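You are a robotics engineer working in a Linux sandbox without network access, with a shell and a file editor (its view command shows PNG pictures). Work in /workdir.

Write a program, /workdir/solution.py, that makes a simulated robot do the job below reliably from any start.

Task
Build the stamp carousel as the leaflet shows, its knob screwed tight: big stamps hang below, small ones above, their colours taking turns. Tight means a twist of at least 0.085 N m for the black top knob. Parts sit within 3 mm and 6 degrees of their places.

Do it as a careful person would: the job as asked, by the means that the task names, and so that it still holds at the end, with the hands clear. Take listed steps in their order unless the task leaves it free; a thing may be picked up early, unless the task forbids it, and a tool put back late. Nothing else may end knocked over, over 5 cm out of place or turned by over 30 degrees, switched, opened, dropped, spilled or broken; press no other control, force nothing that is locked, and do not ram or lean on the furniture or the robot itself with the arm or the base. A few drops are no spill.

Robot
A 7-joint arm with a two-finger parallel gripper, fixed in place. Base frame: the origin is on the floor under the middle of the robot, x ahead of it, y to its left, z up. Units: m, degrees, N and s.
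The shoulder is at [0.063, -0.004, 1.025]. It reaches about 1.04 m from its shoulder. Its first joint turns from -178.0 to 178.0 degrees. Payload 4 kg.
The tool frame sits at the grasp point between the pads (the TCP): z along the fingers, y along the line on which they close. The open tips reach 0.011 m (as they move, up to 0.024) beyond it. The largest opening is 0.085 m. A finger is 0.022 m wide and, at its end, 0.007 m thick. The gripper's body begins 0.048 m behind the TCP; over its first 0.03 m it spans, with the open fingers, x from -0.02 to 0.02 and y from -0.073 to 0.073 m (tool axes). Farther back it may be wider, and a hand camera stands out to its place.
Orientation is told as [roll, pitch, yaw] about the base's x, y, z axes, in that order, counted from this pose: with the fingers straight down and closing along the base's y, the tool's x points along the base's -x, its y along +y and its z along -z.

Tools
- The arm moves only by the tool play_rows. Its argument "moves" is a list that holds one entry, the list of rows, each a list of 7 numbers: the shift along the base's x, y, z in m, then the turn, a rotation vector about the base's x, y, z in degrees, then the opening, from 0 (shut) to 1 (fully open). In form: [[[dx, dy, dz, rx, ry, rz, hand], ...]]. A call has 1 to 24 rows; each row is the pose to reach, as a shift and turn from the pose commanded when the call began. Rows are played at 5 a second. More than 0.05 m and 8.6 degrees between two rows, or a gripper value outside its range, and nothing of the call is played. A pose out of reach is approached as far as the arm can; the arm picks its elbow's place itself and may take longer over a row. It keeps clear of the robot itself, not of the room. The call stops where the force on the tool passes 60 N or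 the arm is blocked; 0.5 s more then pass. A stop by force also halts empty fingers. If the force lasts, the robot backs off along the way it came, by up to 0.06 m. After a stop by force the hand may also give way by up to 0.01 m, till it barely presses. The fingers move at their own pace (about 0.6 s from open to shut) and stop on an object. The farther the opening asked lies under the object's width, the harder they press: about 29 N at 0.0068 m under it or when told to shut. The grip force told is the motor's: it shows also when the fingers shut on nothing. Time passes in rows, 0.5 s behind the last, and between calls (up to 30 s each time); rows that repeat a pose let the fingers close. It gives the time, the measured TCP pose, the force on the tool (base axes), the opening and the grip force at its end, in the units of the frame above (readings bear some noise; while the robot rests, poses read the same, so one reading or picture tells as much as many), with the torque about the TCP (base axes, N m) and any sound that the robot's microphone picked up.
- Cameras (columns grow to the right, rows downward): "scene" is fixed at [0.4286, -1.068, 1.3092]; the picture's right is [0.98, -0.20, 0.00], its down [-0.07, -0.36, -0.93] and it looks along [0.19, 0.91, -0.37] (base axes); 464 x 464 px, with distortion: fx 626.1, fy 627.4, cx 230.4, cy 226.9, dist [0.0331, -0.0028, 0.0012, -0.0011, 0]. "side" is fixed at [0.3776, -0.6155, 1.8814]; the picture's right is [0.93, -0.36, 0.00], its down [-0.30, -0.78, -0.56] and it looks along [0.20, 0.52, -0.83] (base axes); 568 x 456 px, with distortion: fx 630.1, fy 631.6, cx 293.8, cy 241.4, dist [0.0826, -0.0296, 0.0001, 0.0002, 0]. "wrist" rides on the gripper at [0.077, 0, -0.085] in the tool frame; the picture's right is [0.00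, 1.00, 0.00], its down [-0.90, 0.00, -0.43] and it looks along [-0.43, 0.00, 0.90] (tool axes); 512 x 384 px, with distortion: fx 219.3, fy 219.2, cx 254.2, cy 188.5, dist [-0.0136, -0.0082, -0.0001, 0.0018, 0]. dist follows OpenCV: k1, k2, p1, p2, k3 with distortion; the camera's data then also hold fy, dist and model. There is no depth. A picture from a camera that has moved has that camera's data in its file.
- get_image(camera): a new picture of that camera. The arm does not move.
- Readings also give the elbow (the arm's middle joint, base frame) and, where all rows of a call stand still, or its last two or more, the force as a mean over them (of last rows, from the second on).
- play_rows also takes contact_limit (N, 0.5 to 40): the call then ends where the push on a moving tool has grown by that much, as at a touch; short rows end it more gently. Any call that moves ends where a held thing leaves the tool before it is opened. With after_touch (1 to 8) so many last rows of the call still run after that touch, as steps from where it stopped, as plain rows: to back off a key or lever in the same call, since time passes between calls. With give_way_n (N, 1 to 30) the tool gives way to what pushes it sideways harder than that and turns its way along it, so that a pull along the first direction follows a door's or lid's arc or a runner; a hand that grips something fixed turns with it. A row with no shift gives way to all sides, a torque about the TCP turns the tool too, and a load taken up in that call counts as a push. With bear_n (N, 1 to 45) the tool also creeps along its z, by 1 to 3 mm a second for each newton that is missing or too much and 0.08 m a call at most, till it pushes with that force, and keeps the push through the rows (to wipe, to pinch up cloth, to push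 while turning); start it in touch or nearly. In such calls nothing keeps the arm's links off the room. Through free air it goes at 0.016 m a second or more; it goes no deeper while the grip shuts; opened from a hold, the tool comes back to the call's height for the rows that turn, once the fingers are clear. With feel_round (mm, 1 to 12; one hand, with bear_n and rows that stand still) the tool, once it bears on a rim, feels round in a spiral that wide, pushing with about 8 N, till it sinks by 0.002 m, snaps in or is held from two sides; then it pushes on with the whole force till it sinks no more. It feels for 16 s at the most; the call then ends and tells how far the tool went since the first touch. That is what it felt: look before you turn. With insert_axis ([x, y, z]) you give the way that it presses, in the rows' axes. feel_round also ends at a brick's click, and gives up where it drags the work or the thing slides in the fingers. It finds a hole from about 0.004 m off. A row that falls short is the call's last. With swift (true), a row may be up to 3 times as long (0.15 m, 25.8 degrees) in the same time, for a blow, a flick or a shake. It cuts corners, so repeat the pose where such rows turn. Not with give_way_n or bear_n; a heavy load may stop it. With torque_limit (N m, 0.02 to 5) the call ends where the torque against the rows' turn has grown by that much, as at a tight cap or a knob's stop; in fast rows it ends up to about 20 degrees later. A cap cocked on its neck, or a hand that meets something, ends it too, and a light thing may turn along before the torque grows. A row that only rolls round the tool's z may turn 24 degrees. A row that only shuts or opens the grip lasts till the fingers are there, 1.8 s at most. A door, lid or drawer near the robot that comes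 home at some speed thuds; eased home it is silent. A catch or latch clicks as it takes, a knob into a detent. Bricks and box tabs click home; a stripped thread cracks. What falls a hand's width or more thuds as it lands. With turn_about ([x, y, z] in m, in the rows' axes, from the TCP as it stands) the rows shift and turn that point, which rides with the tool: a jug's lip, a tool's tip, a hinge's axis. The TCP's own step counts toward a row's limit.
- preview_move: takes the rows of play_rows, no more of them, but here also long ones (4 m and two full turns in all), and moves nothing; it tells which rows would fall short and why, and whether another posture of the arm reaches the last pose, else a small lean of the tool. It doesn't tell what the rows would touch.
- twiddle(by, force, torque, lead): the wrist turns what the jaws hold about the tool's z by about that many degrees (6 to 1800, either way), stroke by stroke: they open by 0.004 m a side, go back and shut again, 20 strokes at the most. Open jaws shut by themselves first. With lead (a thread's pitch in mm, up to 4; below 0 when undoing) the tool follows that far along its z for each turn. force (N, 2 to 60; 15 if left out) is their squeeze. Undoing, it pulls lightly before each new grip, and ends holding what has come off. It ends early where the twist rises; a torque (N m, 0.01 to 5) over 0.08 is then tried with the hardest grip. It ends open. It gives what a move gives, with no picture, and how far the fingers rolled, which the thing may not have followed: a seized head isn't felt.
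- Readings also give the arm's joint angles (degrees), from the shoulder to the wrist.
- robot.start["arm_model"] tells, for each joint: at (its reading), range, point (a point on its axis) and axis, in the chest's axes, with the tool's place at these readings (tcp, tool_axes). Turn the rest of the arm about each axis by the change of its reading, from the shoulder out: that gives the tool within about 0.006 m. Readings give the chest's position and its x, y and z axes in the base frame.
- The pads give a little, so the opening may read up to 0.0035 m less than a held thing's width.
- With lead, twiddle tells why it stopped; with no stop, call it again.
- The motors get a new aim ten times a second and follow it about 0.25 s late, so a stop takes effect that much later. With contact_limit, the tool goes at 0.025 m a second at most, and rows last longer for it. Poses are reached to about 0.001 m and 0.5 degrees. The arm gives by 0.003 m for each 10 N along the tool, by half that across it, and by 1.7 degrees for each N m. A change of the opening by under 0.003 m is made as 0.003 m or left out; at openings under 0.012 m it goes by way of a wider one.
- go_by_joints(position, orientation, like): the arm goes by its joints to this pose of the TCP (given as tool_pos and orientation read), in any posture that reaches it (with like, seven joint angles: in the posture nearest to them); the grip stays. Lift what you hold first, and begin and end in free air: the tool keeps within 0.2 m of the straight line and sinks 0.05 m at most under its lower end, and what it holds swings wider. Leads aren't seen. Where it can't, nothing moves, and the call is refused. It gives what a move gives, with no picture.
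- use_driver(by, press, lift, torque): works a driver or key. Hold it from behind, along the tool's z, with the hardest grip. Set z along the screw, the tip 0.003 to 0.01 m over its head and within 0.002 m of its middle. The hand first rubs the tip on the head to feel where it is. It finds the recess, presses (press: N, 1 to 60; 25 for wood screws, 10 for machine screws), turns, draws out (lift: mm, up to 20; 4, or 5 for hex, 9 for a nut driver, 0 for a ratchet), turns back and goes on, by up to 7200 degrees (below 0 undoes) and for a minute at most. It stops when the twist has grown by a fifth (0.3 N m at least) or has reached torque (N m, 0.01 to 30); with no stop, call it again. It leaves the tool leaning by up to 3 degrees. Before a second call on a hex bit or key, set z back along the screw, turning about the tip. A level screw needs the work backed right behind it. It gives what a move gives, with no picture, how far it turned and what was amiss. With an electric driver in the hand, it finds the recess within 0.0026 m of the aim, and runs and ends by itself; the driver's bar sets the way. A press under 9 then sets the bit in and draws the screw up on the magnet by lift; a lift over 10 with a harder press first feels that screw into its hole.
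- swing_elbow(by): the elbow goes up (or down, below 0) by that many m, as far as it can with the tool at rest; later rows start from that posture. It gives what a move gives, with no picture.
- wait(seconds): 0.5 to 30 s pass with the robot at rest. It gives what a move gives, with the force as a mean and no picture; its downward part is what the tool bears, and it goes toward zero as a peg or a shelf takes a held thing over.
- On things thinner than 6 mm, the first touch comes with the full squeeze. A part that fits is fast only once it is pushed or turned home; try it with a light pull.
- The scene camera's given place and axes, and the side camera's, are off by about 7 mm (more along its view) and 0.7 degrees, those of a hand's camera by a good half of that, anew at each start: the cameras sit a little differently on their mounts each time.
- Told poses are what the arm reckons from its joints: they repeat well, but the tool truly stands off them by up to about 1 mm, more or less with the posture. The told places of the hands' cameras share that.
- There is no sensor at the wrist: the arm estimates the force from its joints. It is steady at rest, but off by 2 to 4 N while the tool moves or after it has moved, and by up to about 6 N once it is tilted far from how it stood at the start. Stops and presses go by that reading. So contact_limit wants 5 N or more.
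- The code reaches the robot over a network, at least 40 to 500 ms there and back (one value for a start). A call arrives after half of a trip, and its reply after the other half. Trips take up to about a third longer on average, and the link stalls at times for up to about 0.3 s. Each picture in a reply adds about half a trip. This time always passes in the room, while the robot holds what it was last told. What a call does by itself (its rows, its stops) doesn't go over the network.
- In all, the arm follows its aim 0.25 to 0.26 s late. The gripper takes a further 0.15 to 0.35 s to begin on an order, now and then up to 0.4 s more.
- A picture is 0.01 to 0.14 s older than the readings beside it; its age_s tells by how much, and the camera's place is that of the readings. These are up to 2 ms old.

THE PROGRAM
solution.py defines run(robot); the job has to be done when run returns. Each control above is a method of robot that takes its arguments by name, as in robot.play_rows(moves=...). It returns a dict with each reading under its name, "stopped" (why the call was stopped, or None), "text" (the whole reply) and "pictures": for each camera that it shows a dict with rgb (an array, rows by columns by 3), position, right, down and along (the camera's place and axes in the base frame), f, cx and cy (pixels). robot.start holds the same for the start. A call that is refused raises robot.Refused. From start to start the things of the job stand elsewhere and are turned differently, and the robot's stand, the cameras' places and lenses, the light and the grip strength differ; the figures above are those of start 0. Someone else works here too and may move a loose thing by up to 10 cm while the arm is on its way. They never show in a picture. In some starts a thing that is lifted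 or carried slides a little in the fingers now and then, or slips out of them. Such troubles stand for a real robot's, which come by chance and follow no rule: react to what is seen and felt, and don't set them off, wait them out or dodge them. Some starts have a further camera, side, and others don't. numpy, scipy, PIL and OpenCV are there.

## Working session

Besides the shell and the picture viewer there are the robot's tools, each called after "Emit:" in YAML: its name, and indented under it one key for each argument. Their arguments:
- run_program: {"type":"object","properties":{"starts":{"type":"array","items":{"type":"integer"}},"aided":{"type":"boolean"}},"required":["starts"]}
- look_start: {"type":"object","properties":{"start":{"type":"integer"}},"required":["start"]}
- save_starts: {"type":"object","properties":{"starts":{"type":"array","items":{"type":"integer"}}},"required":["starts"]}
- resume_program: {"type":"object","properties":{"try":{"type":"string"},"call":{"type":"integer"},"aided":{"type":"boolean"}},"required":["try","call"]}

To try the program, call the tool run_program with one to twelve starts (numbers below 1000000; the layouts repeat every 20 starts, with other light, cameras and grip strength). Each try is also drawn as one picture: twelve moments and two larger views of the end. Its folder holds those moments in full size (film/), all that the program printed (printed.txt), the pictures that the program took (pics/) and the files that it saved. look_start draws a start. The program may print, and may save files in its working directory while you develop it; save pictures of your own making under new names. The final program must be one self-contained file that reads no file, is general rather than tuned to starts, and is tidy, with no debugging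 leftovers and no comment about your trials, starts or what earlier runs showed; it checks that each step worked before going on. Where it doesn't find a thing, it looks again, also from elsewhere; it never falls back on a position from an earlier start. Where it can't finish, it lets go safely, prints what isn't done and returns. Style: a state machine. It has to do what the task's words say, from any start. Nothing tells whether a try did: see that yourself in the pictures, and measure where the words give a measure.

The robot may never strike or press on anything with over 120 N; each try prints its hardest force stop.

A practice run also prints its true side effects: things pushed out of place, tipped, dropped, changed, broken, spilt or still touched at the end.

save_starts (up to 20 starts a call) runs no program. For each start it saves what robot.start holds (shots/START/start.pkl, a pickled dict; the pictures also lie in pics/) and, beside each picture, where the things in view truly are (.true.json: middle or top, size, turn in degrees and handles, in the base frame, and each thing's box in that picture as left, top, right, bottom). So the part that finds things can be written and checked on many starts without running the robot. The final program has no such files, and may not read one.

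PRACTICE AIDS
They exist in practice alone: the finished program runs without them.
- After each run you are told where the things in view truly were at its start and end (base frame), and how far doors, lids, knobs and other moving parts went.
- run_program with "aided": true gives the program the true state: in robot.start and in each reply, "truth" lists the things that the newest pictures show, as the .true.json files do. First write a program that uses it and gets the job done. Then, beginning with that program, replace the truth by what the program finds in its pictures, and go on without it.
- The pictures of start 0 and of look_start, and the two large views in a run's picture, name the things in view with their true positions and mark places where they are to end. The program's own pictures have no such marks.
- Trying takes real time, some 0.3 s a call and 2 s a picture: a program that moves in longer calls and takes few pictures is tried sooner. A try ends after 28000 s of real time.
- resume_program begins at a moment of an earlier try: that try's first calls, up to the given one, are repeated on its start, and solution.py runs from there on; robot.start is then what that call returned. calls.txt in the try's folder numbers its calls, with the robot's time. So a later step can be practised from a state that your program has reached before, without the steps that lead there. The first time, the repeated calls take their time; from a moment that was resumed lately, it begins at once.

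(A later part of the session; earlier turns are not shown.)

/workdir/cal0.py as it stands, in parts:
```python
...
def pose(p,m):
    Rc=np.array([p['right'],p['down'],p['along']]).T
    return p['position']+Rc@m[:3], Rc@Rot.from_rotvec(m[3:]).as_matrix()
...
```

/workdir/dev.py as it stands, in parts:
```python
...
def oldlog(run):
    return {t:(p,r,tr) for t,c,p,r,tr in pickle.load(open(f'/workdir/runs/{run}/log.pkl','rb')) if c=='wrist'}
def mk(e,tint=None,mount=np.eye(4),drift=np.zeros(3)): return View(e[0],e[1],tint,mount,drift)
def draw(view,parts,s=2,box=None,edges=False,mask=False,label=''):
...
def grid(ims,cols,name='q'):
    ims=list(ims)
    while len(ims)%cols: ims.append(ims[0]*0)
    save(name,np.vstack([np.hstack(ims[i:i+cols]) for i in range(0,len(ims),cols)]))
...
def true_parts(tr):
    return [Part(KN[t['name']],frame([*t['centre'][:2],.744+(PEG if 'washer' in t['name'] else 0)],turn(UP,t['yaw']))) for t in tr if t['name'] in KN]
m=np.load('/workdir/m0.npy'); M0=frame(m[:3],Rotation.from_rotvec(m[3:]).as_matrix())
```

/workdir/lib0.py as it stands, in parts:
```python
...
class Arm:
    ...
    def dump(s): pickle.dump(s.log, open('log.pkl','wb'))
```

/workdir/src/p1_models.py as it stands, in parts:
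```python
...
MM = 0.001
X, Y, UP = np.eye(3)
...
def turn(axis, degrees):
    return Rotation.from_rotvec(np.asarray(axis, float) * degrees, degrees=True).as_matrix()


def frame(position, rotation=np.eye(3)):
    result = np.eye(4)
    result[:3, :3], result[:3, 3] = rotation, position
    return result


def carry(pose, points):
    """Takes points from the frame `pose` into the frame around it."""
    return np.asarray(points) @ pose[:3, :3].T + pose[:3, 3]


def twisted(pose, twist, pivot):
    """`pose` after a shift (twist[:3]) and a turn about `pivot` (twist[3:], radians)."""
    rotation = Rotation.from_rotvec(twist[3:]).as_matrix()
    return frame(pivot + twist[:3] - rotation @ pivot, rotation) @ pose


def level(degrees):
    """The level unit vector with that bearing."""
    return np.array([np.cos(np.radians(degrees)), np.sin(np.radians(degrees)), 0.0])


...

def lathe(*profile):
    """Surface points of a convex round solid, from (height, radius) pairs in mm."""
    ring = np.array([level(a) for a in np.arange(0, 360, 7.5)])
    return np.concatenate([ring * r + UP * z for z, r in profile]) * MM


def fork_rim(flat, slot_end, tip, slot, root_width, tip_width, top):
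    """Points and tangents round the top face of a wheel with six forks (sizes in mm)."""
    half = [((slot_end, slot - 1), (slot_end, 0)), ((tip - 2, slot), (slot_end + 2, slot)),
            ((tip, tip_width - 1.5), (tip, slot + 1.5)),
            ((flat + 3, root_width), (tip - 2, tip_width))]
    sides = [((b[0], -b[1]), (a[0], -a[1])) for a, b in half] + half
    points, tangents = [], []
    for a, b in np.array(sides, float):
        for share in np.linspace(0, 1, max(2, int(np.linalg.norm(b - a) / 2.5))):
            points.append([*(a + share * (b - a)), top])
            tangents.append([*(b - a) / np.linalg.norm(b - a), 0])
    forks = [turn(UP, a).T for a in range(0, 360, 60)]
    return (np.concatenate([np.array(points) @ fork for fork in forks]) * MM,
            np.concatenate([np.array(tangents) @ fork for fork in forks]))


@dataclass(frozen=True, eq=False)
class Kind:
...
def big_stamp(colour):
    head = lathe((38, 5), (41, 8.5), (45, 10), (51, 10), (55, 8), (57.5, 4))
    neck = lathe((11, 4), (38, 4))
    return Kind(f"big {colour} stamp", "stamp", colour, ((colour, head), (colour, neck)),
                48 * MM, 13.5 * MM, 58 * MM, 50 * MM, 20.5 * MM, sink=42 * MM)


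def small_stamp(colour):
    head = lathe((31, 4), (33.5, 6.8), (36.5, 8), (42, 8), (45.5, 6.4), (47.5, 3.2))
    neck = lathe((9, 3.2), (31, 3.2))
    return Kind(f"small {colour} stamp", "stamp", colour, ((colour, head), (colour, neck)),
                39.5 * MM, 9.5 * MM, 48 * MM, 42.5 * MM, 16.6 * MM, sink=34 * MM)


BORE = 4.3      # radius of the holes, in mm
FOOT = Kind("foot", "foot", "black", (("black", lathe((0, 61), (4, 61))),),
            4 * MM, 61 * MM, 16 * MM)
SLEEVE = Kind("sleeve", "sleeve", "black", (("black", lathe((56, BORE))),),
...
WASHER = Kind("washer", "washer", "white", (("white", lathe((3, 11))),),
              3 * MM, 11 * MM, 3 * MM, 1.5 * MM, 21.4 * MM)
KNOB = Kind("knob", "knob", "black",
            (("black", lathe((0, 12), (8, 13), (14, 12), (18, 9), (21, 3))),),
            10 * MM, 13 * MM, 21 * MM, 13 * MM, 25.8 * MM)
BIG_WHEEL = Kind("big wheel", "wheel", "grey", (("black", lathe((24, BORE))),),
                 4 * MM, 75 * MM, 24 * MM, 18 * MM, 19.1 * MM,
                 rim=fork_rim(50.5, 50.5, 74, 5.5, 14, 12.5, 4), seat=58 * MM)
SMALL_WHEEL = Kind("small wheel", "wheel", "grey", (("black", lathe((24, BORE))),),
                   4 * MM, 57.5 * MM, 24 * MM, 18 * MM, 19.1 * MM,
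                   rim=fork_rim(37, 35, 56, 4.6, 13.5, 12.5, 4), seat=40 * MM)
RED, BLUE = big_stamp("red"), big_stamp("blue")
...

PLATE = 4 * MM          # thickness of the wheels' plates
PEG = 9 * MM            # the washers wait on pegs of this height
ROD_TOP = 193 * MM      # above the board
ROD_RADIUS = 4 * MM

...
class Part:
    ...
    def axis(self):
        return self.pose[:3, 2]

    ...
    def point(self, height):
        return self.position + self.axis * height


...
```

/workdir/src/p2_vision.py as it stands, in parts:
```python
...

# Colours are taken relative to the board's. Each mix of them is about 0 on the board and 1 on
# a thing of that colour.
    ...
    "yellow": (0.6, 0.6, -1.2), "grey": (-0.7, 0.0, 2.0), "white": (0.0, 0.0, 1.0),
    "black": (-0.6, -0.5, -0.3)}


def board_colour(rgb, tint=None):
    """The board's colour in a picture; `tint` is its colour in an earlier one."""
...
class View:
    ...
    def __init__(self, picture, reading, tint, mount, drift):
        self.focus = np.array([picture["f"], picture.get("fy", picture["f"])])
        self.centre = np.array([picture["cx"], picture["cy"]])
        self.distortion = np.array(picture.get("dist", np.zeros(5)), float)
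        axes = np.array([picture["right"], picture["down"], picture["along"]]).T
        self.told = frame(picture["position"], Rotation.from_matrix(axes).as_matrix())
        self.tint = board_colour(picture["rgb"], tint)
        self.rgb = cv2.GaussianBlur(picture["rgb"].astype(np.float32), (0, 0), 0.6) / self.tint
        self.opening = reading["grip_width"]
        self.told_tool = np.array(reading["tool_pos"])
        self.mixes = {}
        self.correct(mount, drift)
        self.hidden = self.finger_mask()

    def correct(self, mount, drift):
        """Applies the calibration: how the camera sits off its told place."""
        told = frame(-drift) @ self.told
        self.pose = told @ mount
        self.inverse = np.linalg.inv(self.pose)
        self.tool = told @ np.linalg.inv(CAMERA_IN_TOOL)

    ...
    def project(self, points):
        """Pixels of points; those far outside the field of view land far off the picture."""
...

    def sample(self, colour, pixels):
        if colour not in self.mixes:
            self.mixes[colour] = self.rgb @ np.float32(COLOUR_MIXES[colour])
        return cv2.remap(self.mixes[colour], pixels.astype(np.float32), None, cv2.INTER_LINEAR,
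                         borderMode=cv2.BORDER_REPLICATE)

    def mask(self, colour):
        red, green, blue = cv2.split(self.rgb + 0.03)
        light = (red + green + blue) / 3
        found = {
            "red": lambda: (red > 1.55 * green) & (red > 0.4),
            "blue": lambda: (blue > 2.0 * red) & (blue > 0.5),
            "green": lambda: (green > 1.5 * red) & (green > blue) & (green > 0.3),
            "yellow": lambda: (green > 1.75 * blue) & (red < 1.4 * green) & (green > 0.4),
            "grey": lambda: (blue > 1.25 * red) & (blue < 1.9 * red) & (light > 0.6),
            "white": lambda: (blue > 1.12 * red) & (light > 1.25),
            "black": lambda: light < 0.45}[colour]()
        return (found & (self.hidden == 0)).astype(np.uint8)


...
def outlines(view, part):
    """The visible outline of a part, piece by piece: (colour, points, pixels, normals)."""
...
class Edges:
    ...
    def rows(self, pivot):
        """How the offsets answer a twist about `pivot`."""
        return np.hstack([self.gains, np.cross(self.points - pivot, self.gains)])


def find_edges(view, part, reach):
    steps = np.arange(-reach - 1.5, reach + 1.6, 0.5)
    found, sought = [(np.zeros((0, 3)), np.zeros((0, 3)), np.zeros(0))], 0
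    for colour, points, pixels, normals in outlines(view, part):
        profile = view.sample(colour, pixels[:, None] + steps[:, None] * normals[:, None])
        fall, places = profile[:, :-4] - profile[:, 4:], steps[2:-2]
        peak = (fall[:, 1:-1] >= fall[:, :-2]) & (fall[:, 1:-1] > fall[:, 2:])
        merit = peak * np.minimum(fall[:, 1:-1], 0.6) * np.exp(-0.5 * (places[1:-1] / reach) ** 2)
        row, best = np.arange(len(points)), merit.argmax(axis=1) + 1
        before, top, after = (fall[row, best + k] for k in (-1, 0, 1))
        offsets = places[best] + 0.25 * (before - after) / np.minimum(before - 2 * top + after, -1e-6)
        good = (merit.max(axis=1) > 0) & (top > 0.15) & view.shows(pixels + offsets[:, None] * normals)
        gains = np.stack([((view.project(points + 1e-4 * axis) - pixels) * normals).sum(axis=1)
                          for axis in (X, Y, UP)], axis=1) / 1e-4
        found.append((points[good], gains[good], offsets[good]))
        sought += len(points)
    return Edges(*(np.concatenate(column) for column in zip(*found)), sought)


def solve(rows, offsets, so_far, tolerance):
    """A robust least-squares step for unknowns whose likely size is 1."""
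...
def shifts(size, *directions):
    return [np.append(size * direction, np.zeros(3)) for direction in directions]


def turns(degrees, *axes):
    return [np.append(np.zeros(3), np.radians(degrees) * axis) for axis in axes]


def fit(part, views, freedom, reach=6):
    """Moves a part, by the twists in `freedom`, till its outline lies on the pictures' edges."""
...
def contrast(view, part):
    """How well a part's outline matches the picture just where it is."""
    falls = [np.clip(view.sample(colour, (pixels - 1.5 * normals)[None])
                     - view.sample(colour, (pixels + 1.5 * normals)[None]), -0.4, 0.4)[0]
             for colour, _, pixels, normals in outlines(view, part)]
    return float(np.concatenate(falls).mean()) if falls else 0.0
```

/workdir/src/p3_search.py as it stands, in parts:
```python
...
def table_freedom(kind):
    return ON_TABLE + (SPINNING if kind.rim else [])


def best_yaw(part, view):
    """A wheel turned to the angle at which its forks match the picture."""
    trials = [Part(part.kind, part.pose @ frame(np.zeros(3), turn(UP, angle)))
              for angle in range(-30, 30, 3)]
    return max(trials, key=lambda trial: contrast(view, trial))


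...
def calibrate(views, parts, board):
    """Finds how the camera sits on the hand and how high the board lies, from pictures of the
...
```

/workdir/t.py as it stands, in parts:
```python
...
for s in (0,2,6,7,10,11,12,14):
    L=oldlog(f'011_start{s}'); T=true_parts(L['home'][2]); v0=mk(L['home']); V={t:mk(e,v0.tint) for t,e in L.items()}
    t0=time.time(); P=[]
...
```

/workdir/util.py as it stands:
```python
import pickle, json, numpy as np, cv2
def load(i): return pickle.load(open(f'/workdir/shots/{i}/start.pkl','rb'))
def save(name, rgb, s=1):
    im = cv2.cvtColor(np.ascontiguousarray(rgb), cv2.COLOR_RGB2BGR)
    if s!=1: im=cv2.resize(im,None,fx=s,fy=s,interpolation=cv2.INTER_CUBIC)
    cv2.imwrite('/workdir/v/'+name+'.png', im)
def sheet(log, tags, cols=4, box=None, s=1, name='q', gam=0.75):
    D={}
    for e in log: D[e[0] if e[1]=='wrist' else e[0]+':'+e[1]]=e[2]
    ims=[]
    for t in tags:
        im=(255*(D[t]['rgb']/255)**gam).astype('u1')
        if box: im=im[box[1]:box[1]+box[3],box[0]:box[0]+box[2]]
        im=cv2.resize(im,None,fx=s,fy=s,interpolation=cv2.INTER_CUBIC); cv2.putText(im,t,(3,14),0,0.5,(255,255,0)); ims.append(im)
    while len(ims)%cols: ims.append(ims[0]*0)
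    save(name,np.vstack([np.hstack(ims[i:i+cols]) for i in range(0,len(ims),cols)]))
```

```bash
cd /workdir; cat > shapefit.py <<'EOF'
from dev import *
prof={'foot':[(0,61),(4,61),(8,52)],'sleeve':[(56,4.3)],'washer':[(3,11)],'knob':[(0,12),(5,13),(10,13),(14,12),(18,9),(21,3)],
 'bh':[(38,5),(41,8.5),(45,10),(51,10),(55,8),(57.5,4)],'bn':[(11,4),(38,4)],'sh':[(31,4),(33.5,6.8),(36.5,8),(42,8),(45.5,6.4),(47.5,3.2)],'sn':[(9,3.2),(31,3.2)],'hole':[(24,4.3)]}
prof={k:np.array(v,float) for k,v in prof.items()}
rim={'big wheel':np.array([50.5,50.5,74,5.5,14,12.5,4]),'small wheel':np.array([37,35,56,4.6,13.5,12.5,4])}
use={'foot':['foot'],'sleeve':['sleeve'],'washer':['washer'],'knob':['knob'],'big wheel':['hole'],'small wheel':['hole']}
for k in (RED,BLUE): use[k.name]=['bh','bn']
for k in (GREEN,YELLOW): use[k.name]=['sh','sn']
KS=[FOOT,SLEEVE,WASHER,KNOB,BIG_WHEEL,SMALL_WHEEL,RED,BLUE,GREEN,YELLOW]
def rebuild():
    for k in KS:
        object.__setattr__(k,'solids',tuple((c,lathe(*prof[n])) for (c,_),n in zip(k.solids,use[k.name])))
        if k.rim: object.__setattr__(k,'rim',fork_rim(*rim[k.name]))
rebuild()
idx={};n=0
for k,v in prof.items(): idx[k]=n; n+=2*len(v)
for k in rim: idx[k]=n; n+=7
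for c in COLOUR_MIXES: idx['px'+c]=n; n+=1
NS=n; cal=pickle.load(open('cal.pkl','rb')); S=[]
for s in (0,2,6,7,10,11,12,14):
    L=oldlog(f'011_start{s}'); T=true_parts(L['home'][2]); v0=mk(L['home']); V=[mk(L[t],v0.tint) for t in ['home',*'abcdefgh']]
    T.append(Part(KNOB,frame(sum(p.position*(1,1,0) for p in T if p.kind in(SLEEVE,WASHER))/4+(-.006,0,.744))))
    C=[fit(p,V[:1],table_freedom(p.kind),8) for p in T if p.kind in (FOOT,BIG_WHEEL,SMALL_WHEEL,WASHER)]
    mount,drift,board=calibrate(V,C,.744)
    S.append(dict(s=s,V=V,T=T,P=[fit(p,V,table_freedom(p.kind),4) for p in T],mount=mount,drift=drift,tint=v0.tint))
px=np.zeros(NS); acc=np.zeros(NS)
for it in range(7):
    H=np.eye(NS)/1.5**2; b=-acc/1.5**2; blocks=[]; allr={}
    for c in COLOUR_MIXES: H[idx['px'+c],idx['px'+c]]=1/0.2**2; b[idx['px'+c]]=-px[idx['px'+c]]/.2**2
    for st in S:
        nl=6+3*len(st['P'])+6*len(st['V']); N=NS+nl; Hs=np.zeros((N,N)); bs=np.zeros(N)
        for i,v in enumerate(st['V']):
            v.correct(st['mount'],st['drift']); axes,o=v.pose[:3,:3],v.pose[:3,3]
            for k,p in enumerate(st['P']):
                e=find_edges(v,p,3 if it<3 else 2)
                if not len(e.offsets): continue
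                row=np.zeros((len(e.offsets),N)); cam=-e.rows(o)@np.kron(np.eye(2),axes)
                row[:,NS:NS+6]=cam*np.repeat([.02,.05],3); row[:,NS+6+3*k:][:,:3]=e.rows(p.position)[:,[0,1,5]]*[.01,.01,.1]
                row[:,NS+6+3*len(st['P'])+6*i:][:,:6]=cam*np.repeat([.0003,np.radians(.03)],3)
                loc=carry(np.linalg.inv(p.pose),e.points)*1000; g=e.gains@p.pose[:3,:3]/1000; r=np.hypot(loc[:,0],loc[:,1]); gr=(g[:,:2]*loc[:,:2]).sum(1)/r
                for j in range(len(loc)):
                    if p.kind.rim and r[j]>10:
                        a=np.argmin(np.linalg.norm(p.kind.rim[0]*1000-loc[j],axis=1))
                        if j==0 or 'dR' not in locals() or dRk is not p.kind or dRit!=it:
                            dR=[]; base=fork_rim(*rim[p.kind.name])[0]
                            for q in np.eye(7):
                                f=fork_rim(*(rim[p.kind.name]+q*1e-6))[0]
                                dR.append((f-base)*1e9 if f.shape==base.shape else base*0)
                            dR=np.array(dR); dRk=p.kind; dRit=it
                        row[j,idx[p.kind.name]:][:7]=dR[:,a]@g[j]; row[j,idx['pxgrey']]=1; continue
                    best=None
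                    for nm in use[p.kind.name]:
                        pr=prof[nm]
                        for a in range(max(1,len(pr)-1)):
                            A,B=pr[a],pr[min(a+1,len(pr)-1)]; q=np.array([loc[j,2],r[j]]); t=np.clip((q-A)@(B-A)/((B-A)@(B-A)+1e-9),0,1); d=np.linalg.norm(q-A-t*(B-A))
                            if best is None or d<best[0]: best=(d,nm,a,t)
                    d,nm,a,t=best
                    row[j,idx[nm]+2*a:][:2]+=(1-t)*np.array([g[j,2],gr[j]])
                    if t>0: row[j,idx[nm]+2*a+2:][:2]+=t*np.array([g[j,2],gr[j]])
                    row[j,idx['px'+p.kind.solids[0][0]]]=1
                res=e.offsets-row[:,:NS]@px; w=1/(1+(res/.7)**2); allr.setdefault(p.kind.name,[]).append(res)
                Hs+=row.T@(row*w[:,None]); bs+=row.T@(w*res)
        Hl=Hs[NS:,NS:]+np.eye(nl); K=np.linalg.solve(Hl,np.column_stack([Hs[NS:,:NS],bs[NS:]]))
        H+=Hs[:NS,:NS]-Hs[:NS,NS:]@K[:,:-1]; b+=bs[:NS]-Hs[:NS,NS:]@K[:,-1]; blocks.append(K)
    d=np.linalg.solve(H,b); 
    for c in COLOUR_MIXES: px[idx['px'+c]]+=d[idx['px'+c]]
    acc+=d
    for k in prof: prof[k]+=d[idx[k]:][:2*len(prof[k])].reshape(-1,2)
    for k in rim: rim[k]+=d[idx[k]:][:7]
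    rebuild()
    for st,K in zip(S,blocks):
        x=K[:,-1]-K[:,:-1]@d; st['mount']=st['mount']@twisted(np.eye(4),x[:6]*np.repeat([.02,.05],3),np.zeros(3))
        for k,p in enumerate(st['P']): q=x[6+3*k:][:3]*[.01,.01,.1]; p.pose=twisted(p.pose,np.array([q[0],q[1],0,0,0,q[2]]),p.position)
print({k:round(float(np.median(np.abs(np.concatenate(v)))),2) for k,v in allr.items()})
for k,v in prof.items(): print(k,v.round(1).tolist())
print(rim,{c:round(px[idx['px'+c]],2) for c in COLOUR_MIXES})
for st in S:
    E=np.array([(p.position-t.position)[:2]*1000 for p,t in zip(st['P'][:-1],st['T'])]); m=st['mount']
    print(st['s'],m[:3,3]*1000,Rotation.from_matrix(m[:3,:3]).as_rotvec()*1000,E.mean(0),E.std(0))
pickle.dump({st['s']:(st['mount'],st['drift'],.744,st['tint']) for st in S},open('cal_ref.pkl','wb'))
EOF
time python shapefit.py
```

```text
{'foot': 0.2, 'sleeve': 0.31, 'washer': 0.2, 'big wheel': 0.26, 'big red stamp': 0.24, 'big blue stamp': 0.4, 'small wheel': 0.27, 'small green stamp': 0.23, 'small yellow stamp': 0.25, 'knob': 0.25}
foot [[0.1, 61.7], [6.9, 62.2], [8.2, 52.4]]
sleeve [[56.3, 4.2]]
washer [[2.8, 11.0]]
knob [[-2.5, 11.1], [5.4, 12.3], [11.7, 12.7], [16.7, 12.2], [18.7, 11.4], [21.0, 3.0]]
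bh [[38.0, 5.0], [42.0, 9.8], [45.3, 10.1], [53.7, 10.3], [56.2, 9.2], [57.5, 4.0]]
bn [[14.0, 4.2], [38.0, 4.8]]
sh [[31.0, 4.0], [34.3, 7.7], [37.3, 8.1], [43.2, 8.1], [46.2, 7.0], [47.5, 3.2]]
sn [[11.2, 3.6], [30.9, 4.0]]
hole [[24.2, 4.0]]
{'big wheel': array([50.5 , 50.1 , 73.52,  5.52, 13.95, 13.15,  4.2 ]), 'small wheel': array([36.99, 34.65, 55.28,  5.01, 13.3 , 12.58,  4.11])} {'red': np.float64(-0.48), 'blue': np.float64(-0.54), 'green': np.float64(-0.4), 'yellow': np.float64(-0.27), 'grey': np.float64(-0.03), 'white': np.float64(0.01), 'black': np.float64(-0.2)}
0 [2.8  0.71 4.19] [-3.59  0.08 -6.11] [0.01 0.76] [0.32 0.35]
2 [6.91 1.43 3.78] [ 0.55 -2.06  3.1 ] [-0.08  0.27] [0.29 0.26]
6 [ 0.78 -4.47  2.71] [ 4.46 -8.04 -6.04] [-0.33  0.88] [0.66 0.45]
7 [-0.49 -1.94 -5.64] [ -2.61  -1.62 -12.54] [-0.28  0.41] [0.36 0.27]
10 [ 1.07 -1.23 -7.15] [ 3.16 -2.77 -1.11] [0.06 0.26] [0.45 0.4 ]
11 [-0.56  0.99 -1.47] [ 0.49  8.75 -3.35] [ 0.26 -0.46] [0.14 0.15]
12 [-2.46  2.5   3.62] [ 2.22  7.14 -6.5 ] [-0.45 -0.32] [0.12 0.2 ]
14 [ 2.12 -0.92  7.61] [ 0.6   0.08 -6.3 ] [-0.13 -1.06] [0.4 0.3]
real	0m34.801s
user	1m2.393s
sys	0m0.761s
```

```bash
cd /workdir
python - <<'EOF'
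s=open('src/p1_models.py').read()
s=s.replace("lathe((38, 5), (41, 8.5), (45, 10), (51, 10), (55, 8), (57.5, 4))","lathe((38, 5), (42, 9.8), (45, 10.1), (53.7, 10.3), (56.2, 9.2), (57.5, 4))")
s=s.replace("lathe((11, 4), (38, 4))","lathe((14, 4.2), (38, 4.6))")
s=s.replace("lathe((31, 4), (33.5, 6.8), (36.5, 8), (42, 8), (45.5, 6.4), (47.5, 3.2))","lathe((31, 4), (34.3, 7.7), (37, 8.1), (43.2, 8.1), (46.2, 7), (47.5, 3.2))")
s=s.replace("lathe((9, 3.2), (31, 3.2))","lathe((11, 3.6), (31, 3.9))")
s=s.replace("48 * MM, 13.5 * MM, 58","49 * MM, 13.5 * MM, 58").replace("39.5 * MM, 9.5","40 * MM, 9.5")
s=s.replace("BORE = 4.3 ","BORE = 4.2 ").replace("lathe((0, 61), (4, 61))","lathe((0, 61.7), (7, 62.2))").replace("4 * MM, 61 * MM, 16","4 * MM, 62 * MM, 16")
s=s.replace("lathe((0, 12), (8, 13), (14, 12), (18, 9), (21, 3))","lathe((0, 11.8), (12, 12.7), (16.7, 12.2), (18.7, 11.2), (21, 3))")
s=s.replace("fork_rim(50.5, 50.5, 74, 5.5, 14, 12.5, 4)","fork_rim(50.5, 50.1, 73.5, 5.5, 14, 13.1)").replace("fork_rim(37, 35, 56, 4.6, 13.5, 12.5, 4)","fork_rim(37, 34.7, 55.3, 5, 13.3, 12.6)")
s=s.replace("root_width, tip_width, top):","root_width, tip_width):").replace("(b - a)), top])","(b - a)), PLATE / MM])")
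s=s.replace("PLATE = 4 * MM          # thickness of the wheels' plates\n","").replace("def lathe(*profile):","PLATE = 4 * MM          # thickness of the wheels' plates\n\n\ndef lathe(*profile):").replace("parts\n\nPLATE","parts\n\nPLATE")
open('src/p1_models.py','w').write(s)
s=open('src/p2_vision.py').read()
s=s.replace('''    "black": (-0.6, -0.5, -0.3)}
''','''    "black": (-0.6, -0.5, -0.3)}
# Shading makes rounded things look this many pixels slimmer than they are.
EDGE_LOSS = {"red": 0.5, "blue": 0.5, "green": 0.4, "yellow": 0.3, "black": 0.2}
''')
s=s.replace("found.append((points[good], gains[good], offsets[good]))","found.append((points[good], gains[good], offsets[good] + EDGE_LOSS.get(colour, 0)))")
open('src/p2_vision.py','w').write(s)
EOF
cat > t.py <<'EOF'
from dev import *
ref=pickle.load(open('cal_ref.pkl','rb'))
for s in ref:
    L=oldlog(f'011_start{s}'); T=true_parts(L['home'][2]); v0=mk(L['home']); V={t:mk(e,v0.tint) for t,e in L.items()}
    C=[fit(p,[v0],table_freedom(p.kind),8) for p in T if p.kind in (FOOT,BIG_WHEEL,SMALL_WHEEL,WASHER)]
    mount,drift,board=calibrate([v0]+[V[t] for t in 'abcdef'],C,.744)
    d=np.linalg.inv(ref[s][0])@mount
    print(s,'dmount',d[:3,3]*1000,Rotation.from_matrix(d[:3,:3]).as_rotvec()*1000,'board',round(board*1000,2))
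    for v in V.values(): v.correct(mount,drift)
    print('   foot per view',*[(fit(C[0],[V[t]],ON_TABLE,3).position-C[0].position)[:2]*1000 for t in 'abdfgh'])
    # finger inner edge / tip in tool frame
    v=V['w20']; zs=np.arange(15,30,.1); o=[]
    for y in (-13.5,13.5):
        pr=v.sample('black',v.project(carry(v.tool,np.array([[11,y,z] for z in zs])*MM))[None])[0]; o.append(zs[np.argmin(np.gradient(cv2.GaussianBlur(pr[None],(0,0),4)[0]))])
    ys=np.arange(-16,16,.05); pr=v.sample('black',v.project(carry(v.tool,np.array([[11,y,21] for y in ys])*MM))[None])[0]; g=np.gradient(cv2.GaussianBlur(pr[None],(0,0),6)[0])
    print('   tip',np.array(o),'mid',round((ys[np.argmin(g[:320])]+ys[320+np.argmax(g[320:])])/2,2))
EOF
python t.py
```

```text
0 dmount [-0.02  0.03 -0.56] [ 0.07 -0.03  0.16] board 744.46
   foot per view [0.02 0.17] [-0.38  0.17] [ 0.04 -0.13] [0.3  0.04] [ 0.04 -0.04] [ 0.25 -0.32]
   tip [20.  20.2] mid 0.2
2 dmount [ 0.02 -0.03 -0.34] [-0.16  0.68 -1.52] board 744.3
   foot per view [-0.13 -0.26] [ 0.39 -0.24] [-0.24  0.02] [-0.26  0.04] [-0.51 -0.17] [ 0.94 -0.67]
   tip [20.4 20.1] mid 0.38
6 dmount [-0.09  0.07  0.64] [-0.18  0.69 -2.07] board 743.07
   foot per view [-0.27  0.24] [0.17 0.44] [-0.18  0.56] [1.07 0.03] [-1.25  0.78] [0.37 0.91]
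   tip [20.1 20.5] mid 0.38
7 dmount [-0.07 -0.11 -0.61] [-0.66  0.49  0.58] board 744.3
   foot per view [-0.16  0.19] [-0.03  0.23] [-0.13 -0.32] [0.22 0.27] [ 0.03 -0.31] [ 0.02 -0.58]
   tip [20.  20.4] mid 0.2
10 dmount [ 0.01 -0.11 -0.35] [-0.17  0.34 -0.78] board 744.63
   foot per view [-0.03  0.05] [0.11 0.19] [-0.05 -0.2 ] [-0.06 -0.  ] [-0.44 -0.28] [ 0.68 -0.6 ]
   tip [19.9 20.1] mid 0.4
11 dmount [-0.01 -0.17 -0.34] [-0.71  0.77 -0.9 ] board 744.25
   foot per view [0.08 0.04] [ 0.47 -0.31] [-0.56 -0.15] [-0.15 -0.14] [-0.74 -1.61] [ 0.39 -0.42]
   tip [20.7 20.8] mid 0.33
12 dmount [-0.09 -0.15 -0.11] [-0.69  0.32 -0.13] board 743.98
   foot per view [-0.61  0.13] [0.31 0.61] [ 0.25 -0.68] [0.2  0.34] [-0.34  0.72] [ 0.09 -0.51]
   tip [20.1 20.1] mid 0.18
14 dmount [-0.38  0.11 -0.5 ] [-0.02  1.47 -0.06] board 744.23
   foot per view [-0.2  -0.14] [ 0.59 -0.27] [-0.17  0.1 ] [-0.62 -0.21] [-0.34 -0.05] [0.14 0.17]
   tip [19.8 20. ] mid 0.13
```

```bash
cd /workdir; cat > t.py <<'EOF'
from dev import *
mount,drift,board,tint=pickle.load(open('cal_ref.pkl','rb'))[0]
L={}
for r in ('005_start0','006_start0','007_start0'): L.update(oldlog(r))
def V(t): return mk(L[t],tint,mount,drift)
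ims=[]
for tag,kind,g,gh in [('s1',SLEEVE,(0,0,12),46),('w1',WASHER,(-3,0,16),1.5),('W1',BIG_WHEEL,(0,0,16),19),('s2',SLEEVE,(0,0,12),46),('w2',WASHER,(0,0,19),1.5),('W2',SMALL_WHEEL,(0,0,16),19),('B0',BLUE,(0,0,18),50),('S3',GREEN,(0,0,18),42.5)]:
    for st in (('up','near','over') if tag[0] not in 'BS' else ('up','entry','low')):
        v=V(tag+'_'+st); G=carry(v.tool,np.array(g)*MM); p=Part(kind,frame(G-UP*gh*MM,turn(UP,90)))
        tx,ty=np.cross(v.tool[:3,1],UP),v.tool[:3,1]
        if kind.rim: p=best_yaw(p,v)
        f=fit(p,[v],shifts(1.5*MM,tx,UP)+shifts(.5*MM,ty)+turns(3,ty)+(turns(1,tx)+SPINNING if kind.rim else []),4)
        print(tag,st,(f.point(gh*MM)-G)*1000,np.degrees(f.axis[:2]),round(f.support,2))
        ims.append(draw(v,[f],2.5 if not kind.rim else 1,(50,) if not kind.rim else (125,),label=tag+st))
grid(ims,6)
EOF
python t.py
```

```text
s1 up [-0.06 -0.27  1.2 ] [-1.46  0.  ] 0.95
s1 near [-0.05 -0.27  1.09] [-1.34  0.01] 0.95
s1 over [-0.04 -0.24  1.07] [-1.16  0.  ] 1.0
w1 up [ 0.42  0.65 -1.  ] [1.79 0.48] 0.61
w1 near [ 0.09 -0.01  0.22] [-1.21 -0.  ] 0.76
w1 over [-0.28  0.31  0.86] [-1.73 -0.  ] 0.68
W1 up [0.16 0.07 0.2 ] [0.21 0.17] 0.88
W1 near [0.17 0.13 0.19] [0.43 0.12] 0.8
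W1 over [ 0.03  0.06 -0.09] [-0.05  0.02] 0.78
s2 up [ 0.18 -0.31  1.23] [-0.1  0. ] 0.82
s2 near [ 0.04 -0.39  1.56] [-0.2 -0. ] 0.9
s2 over [ 0.1  -0.3   1.47] [-0.11 -0.  ] 0.95
w2 up [-0.11  0.5  -0.16] [ 0.62 -0.  ] 0.4
w2 near [-0.01  0.63 -0.14] [ 0.6 -0. ] 0.38
w2 over [ 0.19  0.53 -0.21] [ 0.61 -0.  ] 0.4
W2 up [-0.24  0.34  1.84] [0.31 0.48] 0.7
W2 near [-0.25  0.09  1.25] [ 0.27 -0.11] 0.6
W2 over [-0.34 -0.01  1.54] [-0.18 -0.13] 0.71
B0 up [-0.17 -0.32 -0.23] [-0.52  0.  ] 0.35
B0 entry [-0.05 -0.18 -0.17] [ 1.31 -0.  ] 0.32
B0 low [0. 0. 0.] [0. 0.] 0.0
S3 up [ 0.23  0.08 -0.09] [ 0.23 -0.  ] 0.31
S3 entry [-1.56  0.17  0.49] [-0.96  0.  ] 0.12
S3 low [0. 0. 0.] [0. 0.] 0.0
```

View /workdir/v/q.png

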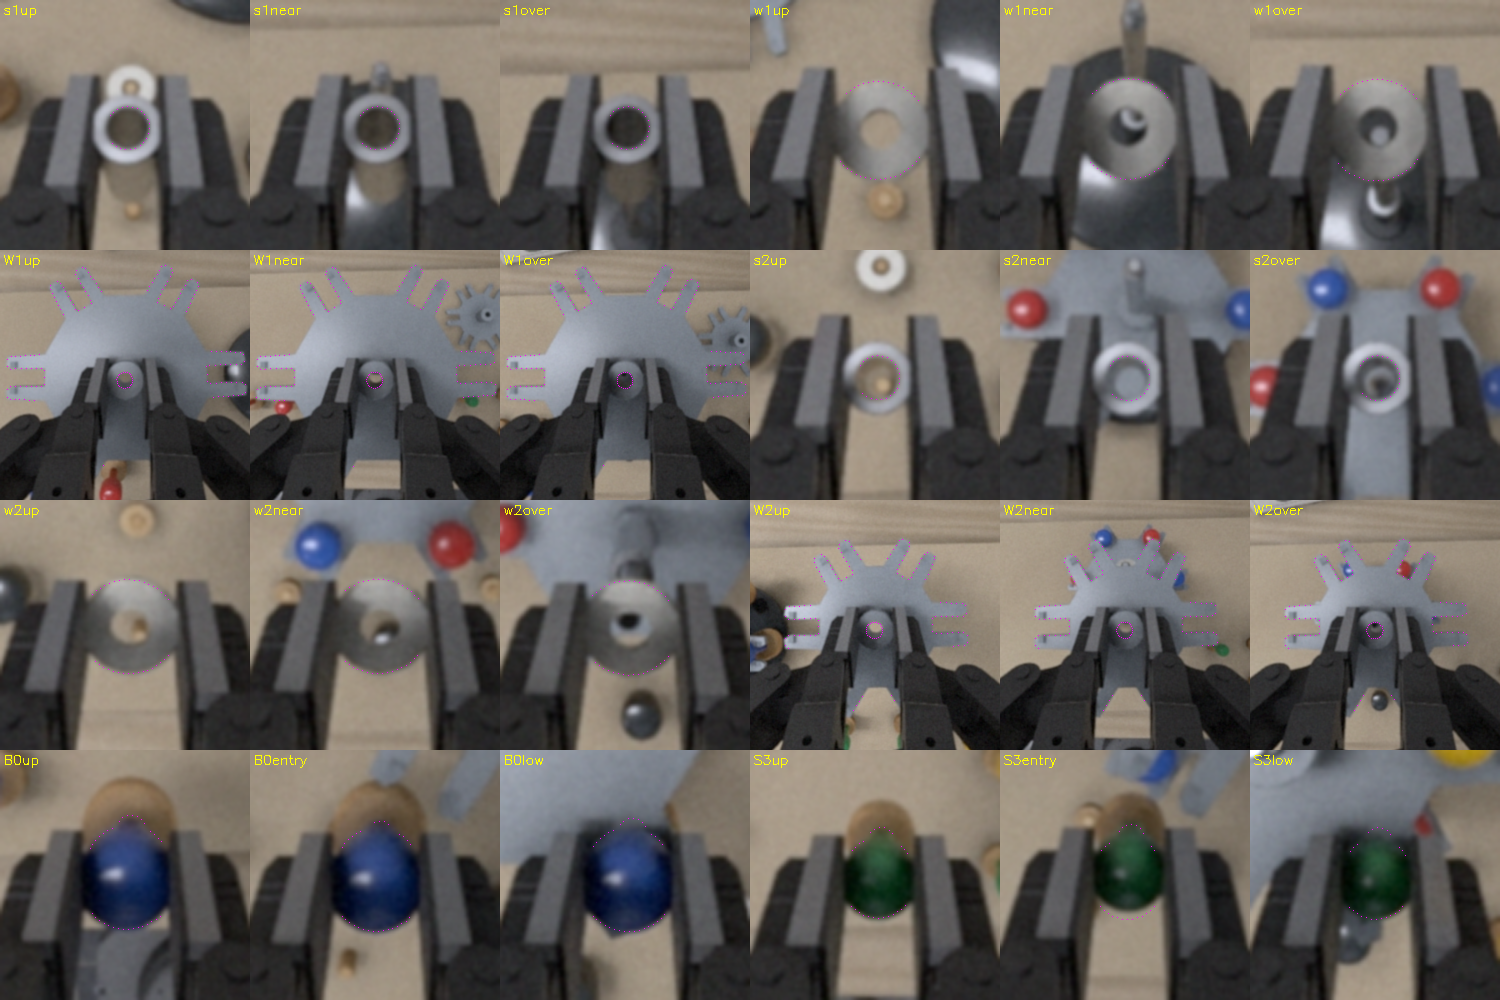

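```bash
cd /workdir; python - <<'EOF'
s=open('src/p2_vision.py').read()
a=s.index('# Colours are taken'); b=s.index('# Shading makes')
s=s[:a]+'''# Colours are taken relative to the board's. Each mix of them falls by about 1 from a thing of
# that colour to the board. An edge of the colour "any" is a change of colour either way.
COLOUR_MIXES = {
    "red": (1.2, -1.3, -0.4), "blue": (-1.0, -0.4, 0.9), "green": (-1.5, 1.4, -0.4),
    "yellow": (0.4, 0.5, -1.4), "grey": (-0.7, 0.0, 2.0), "white": (0.0, 0.0, 1.0),
    "black": (-0.6, -0.5, -0.3), "any": ((0.6, -2.5), (0.6, 0.0), (0.6, 2.5))}
'''+s[b:]
s=s.replace('''        profile = view.sample(colour, pixels[:, None] + steps[:, None] * normals[:, None])
        fall, places = profile[:, :-4] - profile[:, 4:], steps[2:-2]
''','''        lines = pixels[:, None] + steps[:, None] * normals[:, None]
        fall, places = view.fall(colour, lines[:, :-4], lines[:, 4:]), steps[2:-2]
''').replace('top > 0.15','top > 0.12')
a=s.index('    def sample(self'); b=s.index('    def mask(self')
s=s[:a]+'''    def fall(self, colour, inner, outer):
        """How much a colour falls from the pixels `inner` to the pixels `outer`."""
        a, b = (cv2.remap(self.rgb, pixels.astype(np.float32), None, cv2.INTER_LINEAR,
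                          borderMode=cv2.BORDER_REPLICATE) for pixels in (inner, outer))
        change = (a - b) @ np.array(COLOUR_MIXES[colour])
        return np.linalg.norm(change, axis=-1) if colour == "any" else change

'''+s[b:]
s=s.replace("        self.mixes = {}\n","")
s=s.replace('''    falls = [np.clip(view.sample(colour, (pixels - 1.5 * normals)[None])
                     - view.sample(colour, (pixels + 1.5 * normals)[None]), -0.4, 0.4)[0]
             for colour, _, pixels, normals in outlines(view, part)]
    return float(np.concatenate(falls).mean()) if falls else 0.0''','''    falls = [view.fall(colour, (pixels - 1.5 * normals)[None], (pixels + 1.5 * normals)[None])[0]
             for colour, _, pixels, normals in outlines(view, part)]
    return float(np.clip(np.concatenate(falls), -0.4, 0.4).mean()) if falls else 0.0''')
open('src/p2_vision.py','w').write(s)
EOF
python shapefit.py 2>&1 | head -12; cat > t.py <<'EOF'
from dev import *
mount,drift,board,tint=pickle.load(open('cal_ref.pkl','rb'))[0]
L={}
for r in ('005_start0','006_start0','007_start0'): L.update(oldlog(r))
def V(t): return mk(L[t],tint,mount,drift)
ims=[]
for tag in ['B0_entry','B3_entry','B5_entry','B2_done','B5_done','s2_done','S0_entry','S3_entry','S5_entry','S2_done','S5_done','K_near']:
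    kind,z=(BIG_WHEEL,.819) if tag[0] in 'Bs' else (SMALL_WHEEL,.902)
    v=V(tag); p=best_yaw(Part(kind,frame([.722,.0235,z],turn(UP,90))),v)
    f=fit(p,[v],shifts(1*MM,X,Y,UP)+turns(2,X,Y)+SPINNING,4)
    print(tag,(f.position-p.position)*1000,np.degrees(f.axis[:2]),round(f.yaw,1),round(f.support,2))
    ims.append(draw(v,[f],1.25,(150,),label=tag))
grid(ims,4)
EOF
python t.py
```

```text
Traceback (most recent call last):
  File "/workdir/shapefit.py", line 14, in <module>
    rebuild()
    ~~~~~~~^^
  File "/workdir/shapefit.py", line 13, in rebuild
    if k.rim: object.__setattr__(k,'rim',fork_rim(*rim[k.name]))
                                         ~~~~~~~~^^^^^^^^^^^^^^
TypeError: fork_rim() takes 6 positional arguments but 7 were given
B0_entry [-0.6  -0.5   0.01] [-0.06  0.28] 91.2 0.76
B3_entry [-0.77  0.4   0.05] [ 0.21 -2.28] 89.8 0.52
B5_entry [-1.07 -0.14 -1.21] [ 1.7  -1.62] 89.6 0.4
B2_done [-0.58  0.62 -0.15] [ 0.38 -2.26] 90.2 0.56
B5_done [ 0.02 -0.4  -0.73] [-0.75 -0.04] 89.6 0.28
s2_done [-0.55 -0.76 -0.38] [ 1.75 -0.77] 89.5 0.29
S0_entry [-0.62 -0.41  0.12] [-0.42 -0.38] 91.4 0.75
S3_entry [-0.85 -0.1   0.13] [-0.71 -0.98] 89.8 0.57
S5_entry [-0.49 -0.41  0.24] [0.13 0.15] 89.5 0.38
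S2_done [-0.37 -0.26  0.57] [-0.74 -0.81] 89.9 0.66
S5_done [-0.09 -0.45  0.62] [-0.03 -0.37] 88.9 0.45
K_near [-0.4  -0.25  0.76] [0.86 0.12] 88.9 0.45
```

View /workdir/v/q.png

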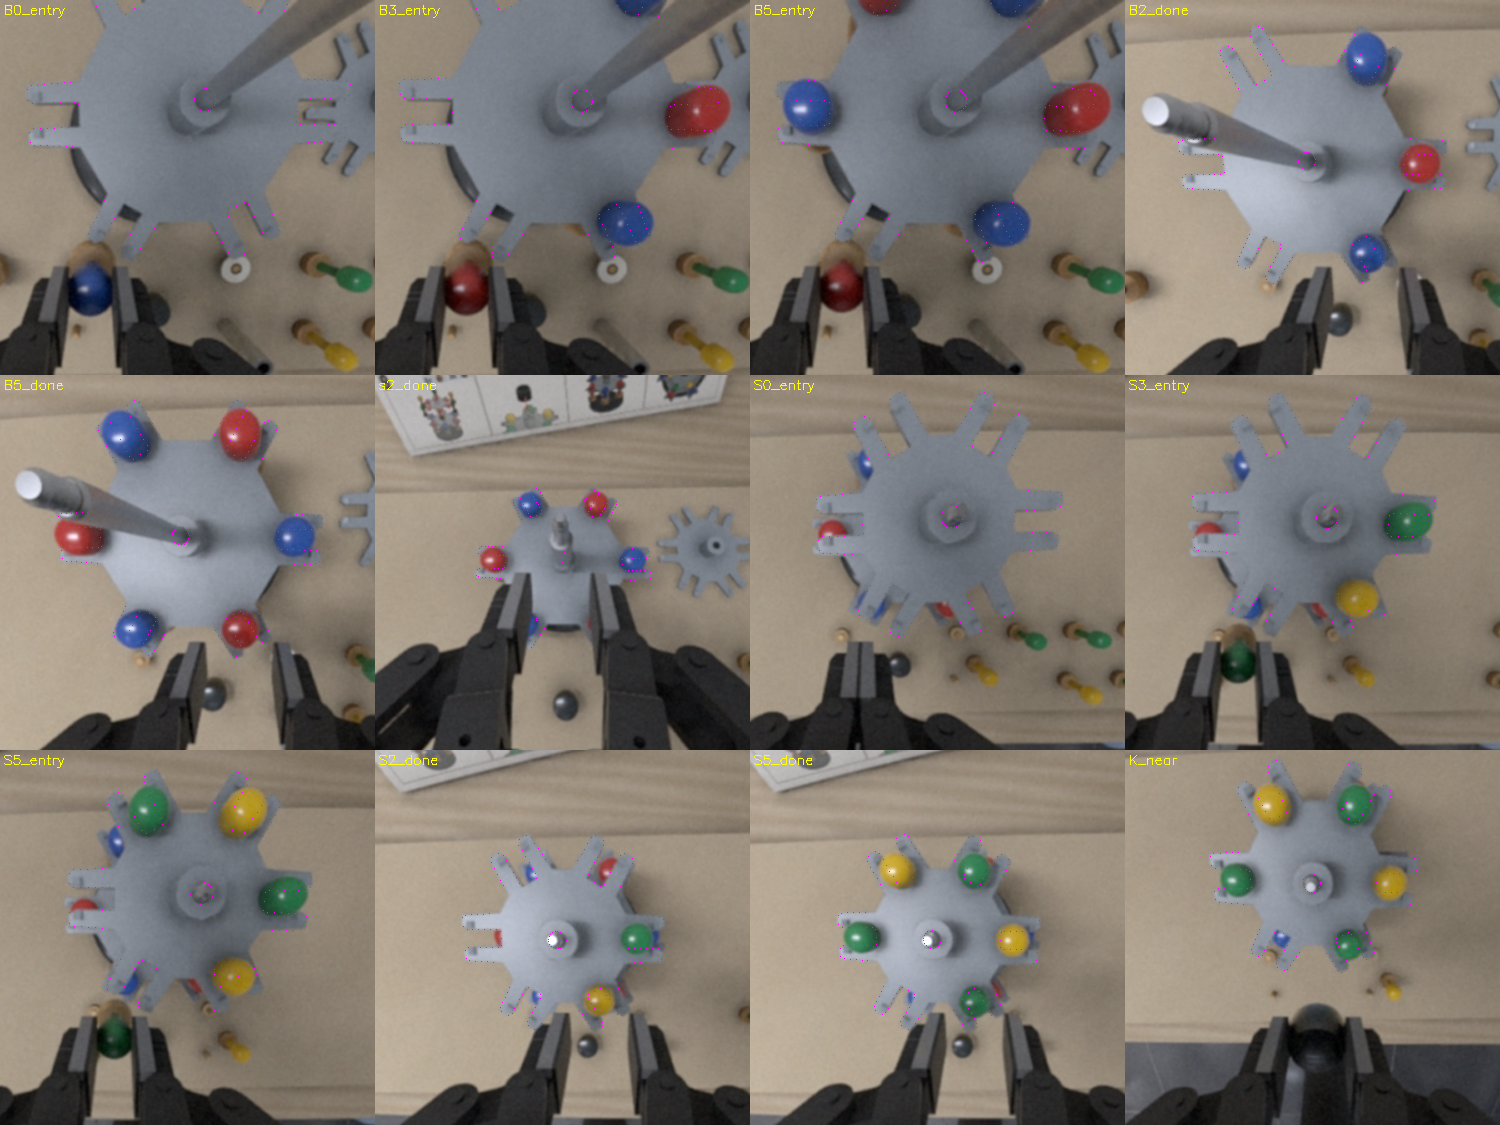

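```bash
cd /workdir; python - <<'EOF'
s=open('src/p1_models.py').read()
a=s.index('def fork_rim'); b=s.index('@dataclass(frozen=True')
s=s[:a]+'''def fork_rim(flat, slot_end, tip, slot, root_width, tip_width):
    """Points and tangents round the top face of a wheel with six forks (sizes in mm)."""
    middle = flat * level(30)[:2]
    root = middle + (middle[1] - root_width) / level(30)[0] * level(-60)[:2]
    half = [((slot_end, slot - 1), (slot_end, 1)), ((tip - 2, slot), (slot_end + 2, slot)),
            ((tip, tip_width - 1.5), (tip, slot + 1.5)), (root + (2, 0), (tip - 2, tip_width)),
            (middle + level(-60)[:2], root + 1.5 * level(120)[:2])]
    sides = [((b[0], -b[1]), (a[0], -a[1])) for a, b in half] + half
    points, tangents = [], []
    for a, b in np.array(sides, float):
        for share in np.linspace(0, 1, max(2, int(np.linalg.norm(b - a) / 2.5))):
            points.append([*(a + share * (b - a)), PLATE / MM])
            tangents.append([*(b - a) / np.linalg.norm(b - a), 0])
    forks = [turn(UP, a).T for a in range(0, 360, 60)]
    return (np.concatenate([np.array(points) @ fork for fork in forks]) * MM,
            np.concatenate([np.array(tangents) @ fork for fork in forks]))


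'''+s[b:]
s=s.replace('''"grey", (("black", lathe((24, BORE))),),''','''"grey", (),''')
open('src/p1_models.py','w').write(s)
s=open('shapefit.py').read()
s=s.replace("[50.5,50.5,74,5.5,14,12.5,4]","[50.5,50.1,73.5,5.5,14,13.1]").replace("[37,35,56,4.6,13.5,12.5,4]","[37,34.7,55.3,5,13.3,12.6]").replace("n+=7","n+=6").replace("np.eye(7)","np.eye(6)").replace("[:7]","[:6]")
s=s.replace("'big wheel':['hole'],'small wheel':['hole']","'big wheel':[],'small wheel':[]")
s=s.replace("[(0,61),(4,61),(8,52)]","[(0,61.7),(7,62.2)]").replace("[(38,5),(41,8.5),(45,10),(51,10),(55,8),(57.5,4)]","[(38, 5), (42, 9.8), (45, 10.1), (53.7, 10.3), (56.2, 9.2), (57.5, 4)]").replace("[(31,4),(33.5,6.8),(36.5,8),(42,8),(45.5,6.4),(47.5,3.2)]","[(31, 4), (34.3, 7.7), (37, 8.1), (43.2, 8.1), (46.2, 7), (47.5, 3.2)]").replace("[(11,4),(38,4)]","[(14,4.2),(38,4.6)]").replace("[(9,3.2),(31,3.2)]","[(11,3.6),(31,3.9)]").replace("[(0,12),(5,13),(10,13),(14,12),(18,9),(21,3)]","[(0, 11.8), (12, 12.7), (16.7, 12.2), (18.7, 11.2), (21, 3)]")
open('shapefit.py','w').write(s)
EOF
python shapefit.py
```

```text
{'foot': 0.2, 'sleeve': 0.32, 'washer': 0.21, 'big wheel': 0.26, 'big red stamp': 0.23, 'big blue stamp': 0.23, 'small wheel': 0.28, 'small green stamp': 0.21, 'small yellow stamp': 0.28, 'knob': 0.26}
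foot [[0.0, 61.7], [6.8, 62.2]]
sleeve [[56.2, 4.2]]
washer [[2.7, 11.0]]
knob [[-2.3, 11.2], [10.7, 12.7], [17.0, 12.1], [18.6, 11.5], [21.0, 3.0]]
bh [[38.0, 4.9], [42.0, 9.9], [46.1, 10.2], [53.1, 10.3], [55.9, 9.1], [57.5, 4.0]]
bn [[14.0, 4.3], [38.0, 4.4]]
sh [[31.0, 4.0], [34.2, 7.9], [37.5, 8.2], [43.0, 8.3], [45.8, 7.2], [47.5, 3.2]]
sn [[10.9, 3.6], [30.9, 3.9]]
hole [[24.0, 4.3]]
{'big wheel': array([50.43, 50.12, 73.58,  5.52, 14.05, 13.14]), 'small wheel': array([36.83, 34.66, 55.34,  5.01, 13.54, 12.57])} {'red': np.float64(0.17), 'blue': np.float64(0.2), 'green': np.float64(0.07), 'yellow': np.float64(-0.04), 'grey': np.float64(-0.03), 'white': np.float64(0.01), 'black': np.float64(0.01), 'any': np.float64(0.0)}
0 [2.79 0.68 4.24] [-3.84  0.24 -6.3 ] [-0.02  0.7 ] [0.33 0.35]
2 [6.96 1.46 3.83] [ 0.51 -2.15  3.01] [-0.14  0.17] [0.31 0.24]
6 [ 0.73 -4.5   2.73] [ 4.22 -7.94 -5.78] [-0.36  0.84] [0.63 0.41]
7 [-0.48 -1.95 -5.59] [ -2.64  -1.62 -12.57] [-0.33  0.32] [0.3  0.26]
10 [ 1.07 -1.27 -7.03] [ 2.97 -2.74 -1.24] [0.02 0.2 ] [0.49 0.38]
11 [-0.56  1.   -1.42] [ 0.38  8.84 -3.53] [ 0.2  -0.54] [0.1  0.08]
12 [-2.47  2.45  3.67] [ 1.91  7.21 -6.72] [-0.53 -0.36] [0.13 0.2 ]
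14 [ 2.15 -0.86  7.65] [ 0.68  0.13 -6.52] [-0.24 -1.12] [0.28 0.26]
```

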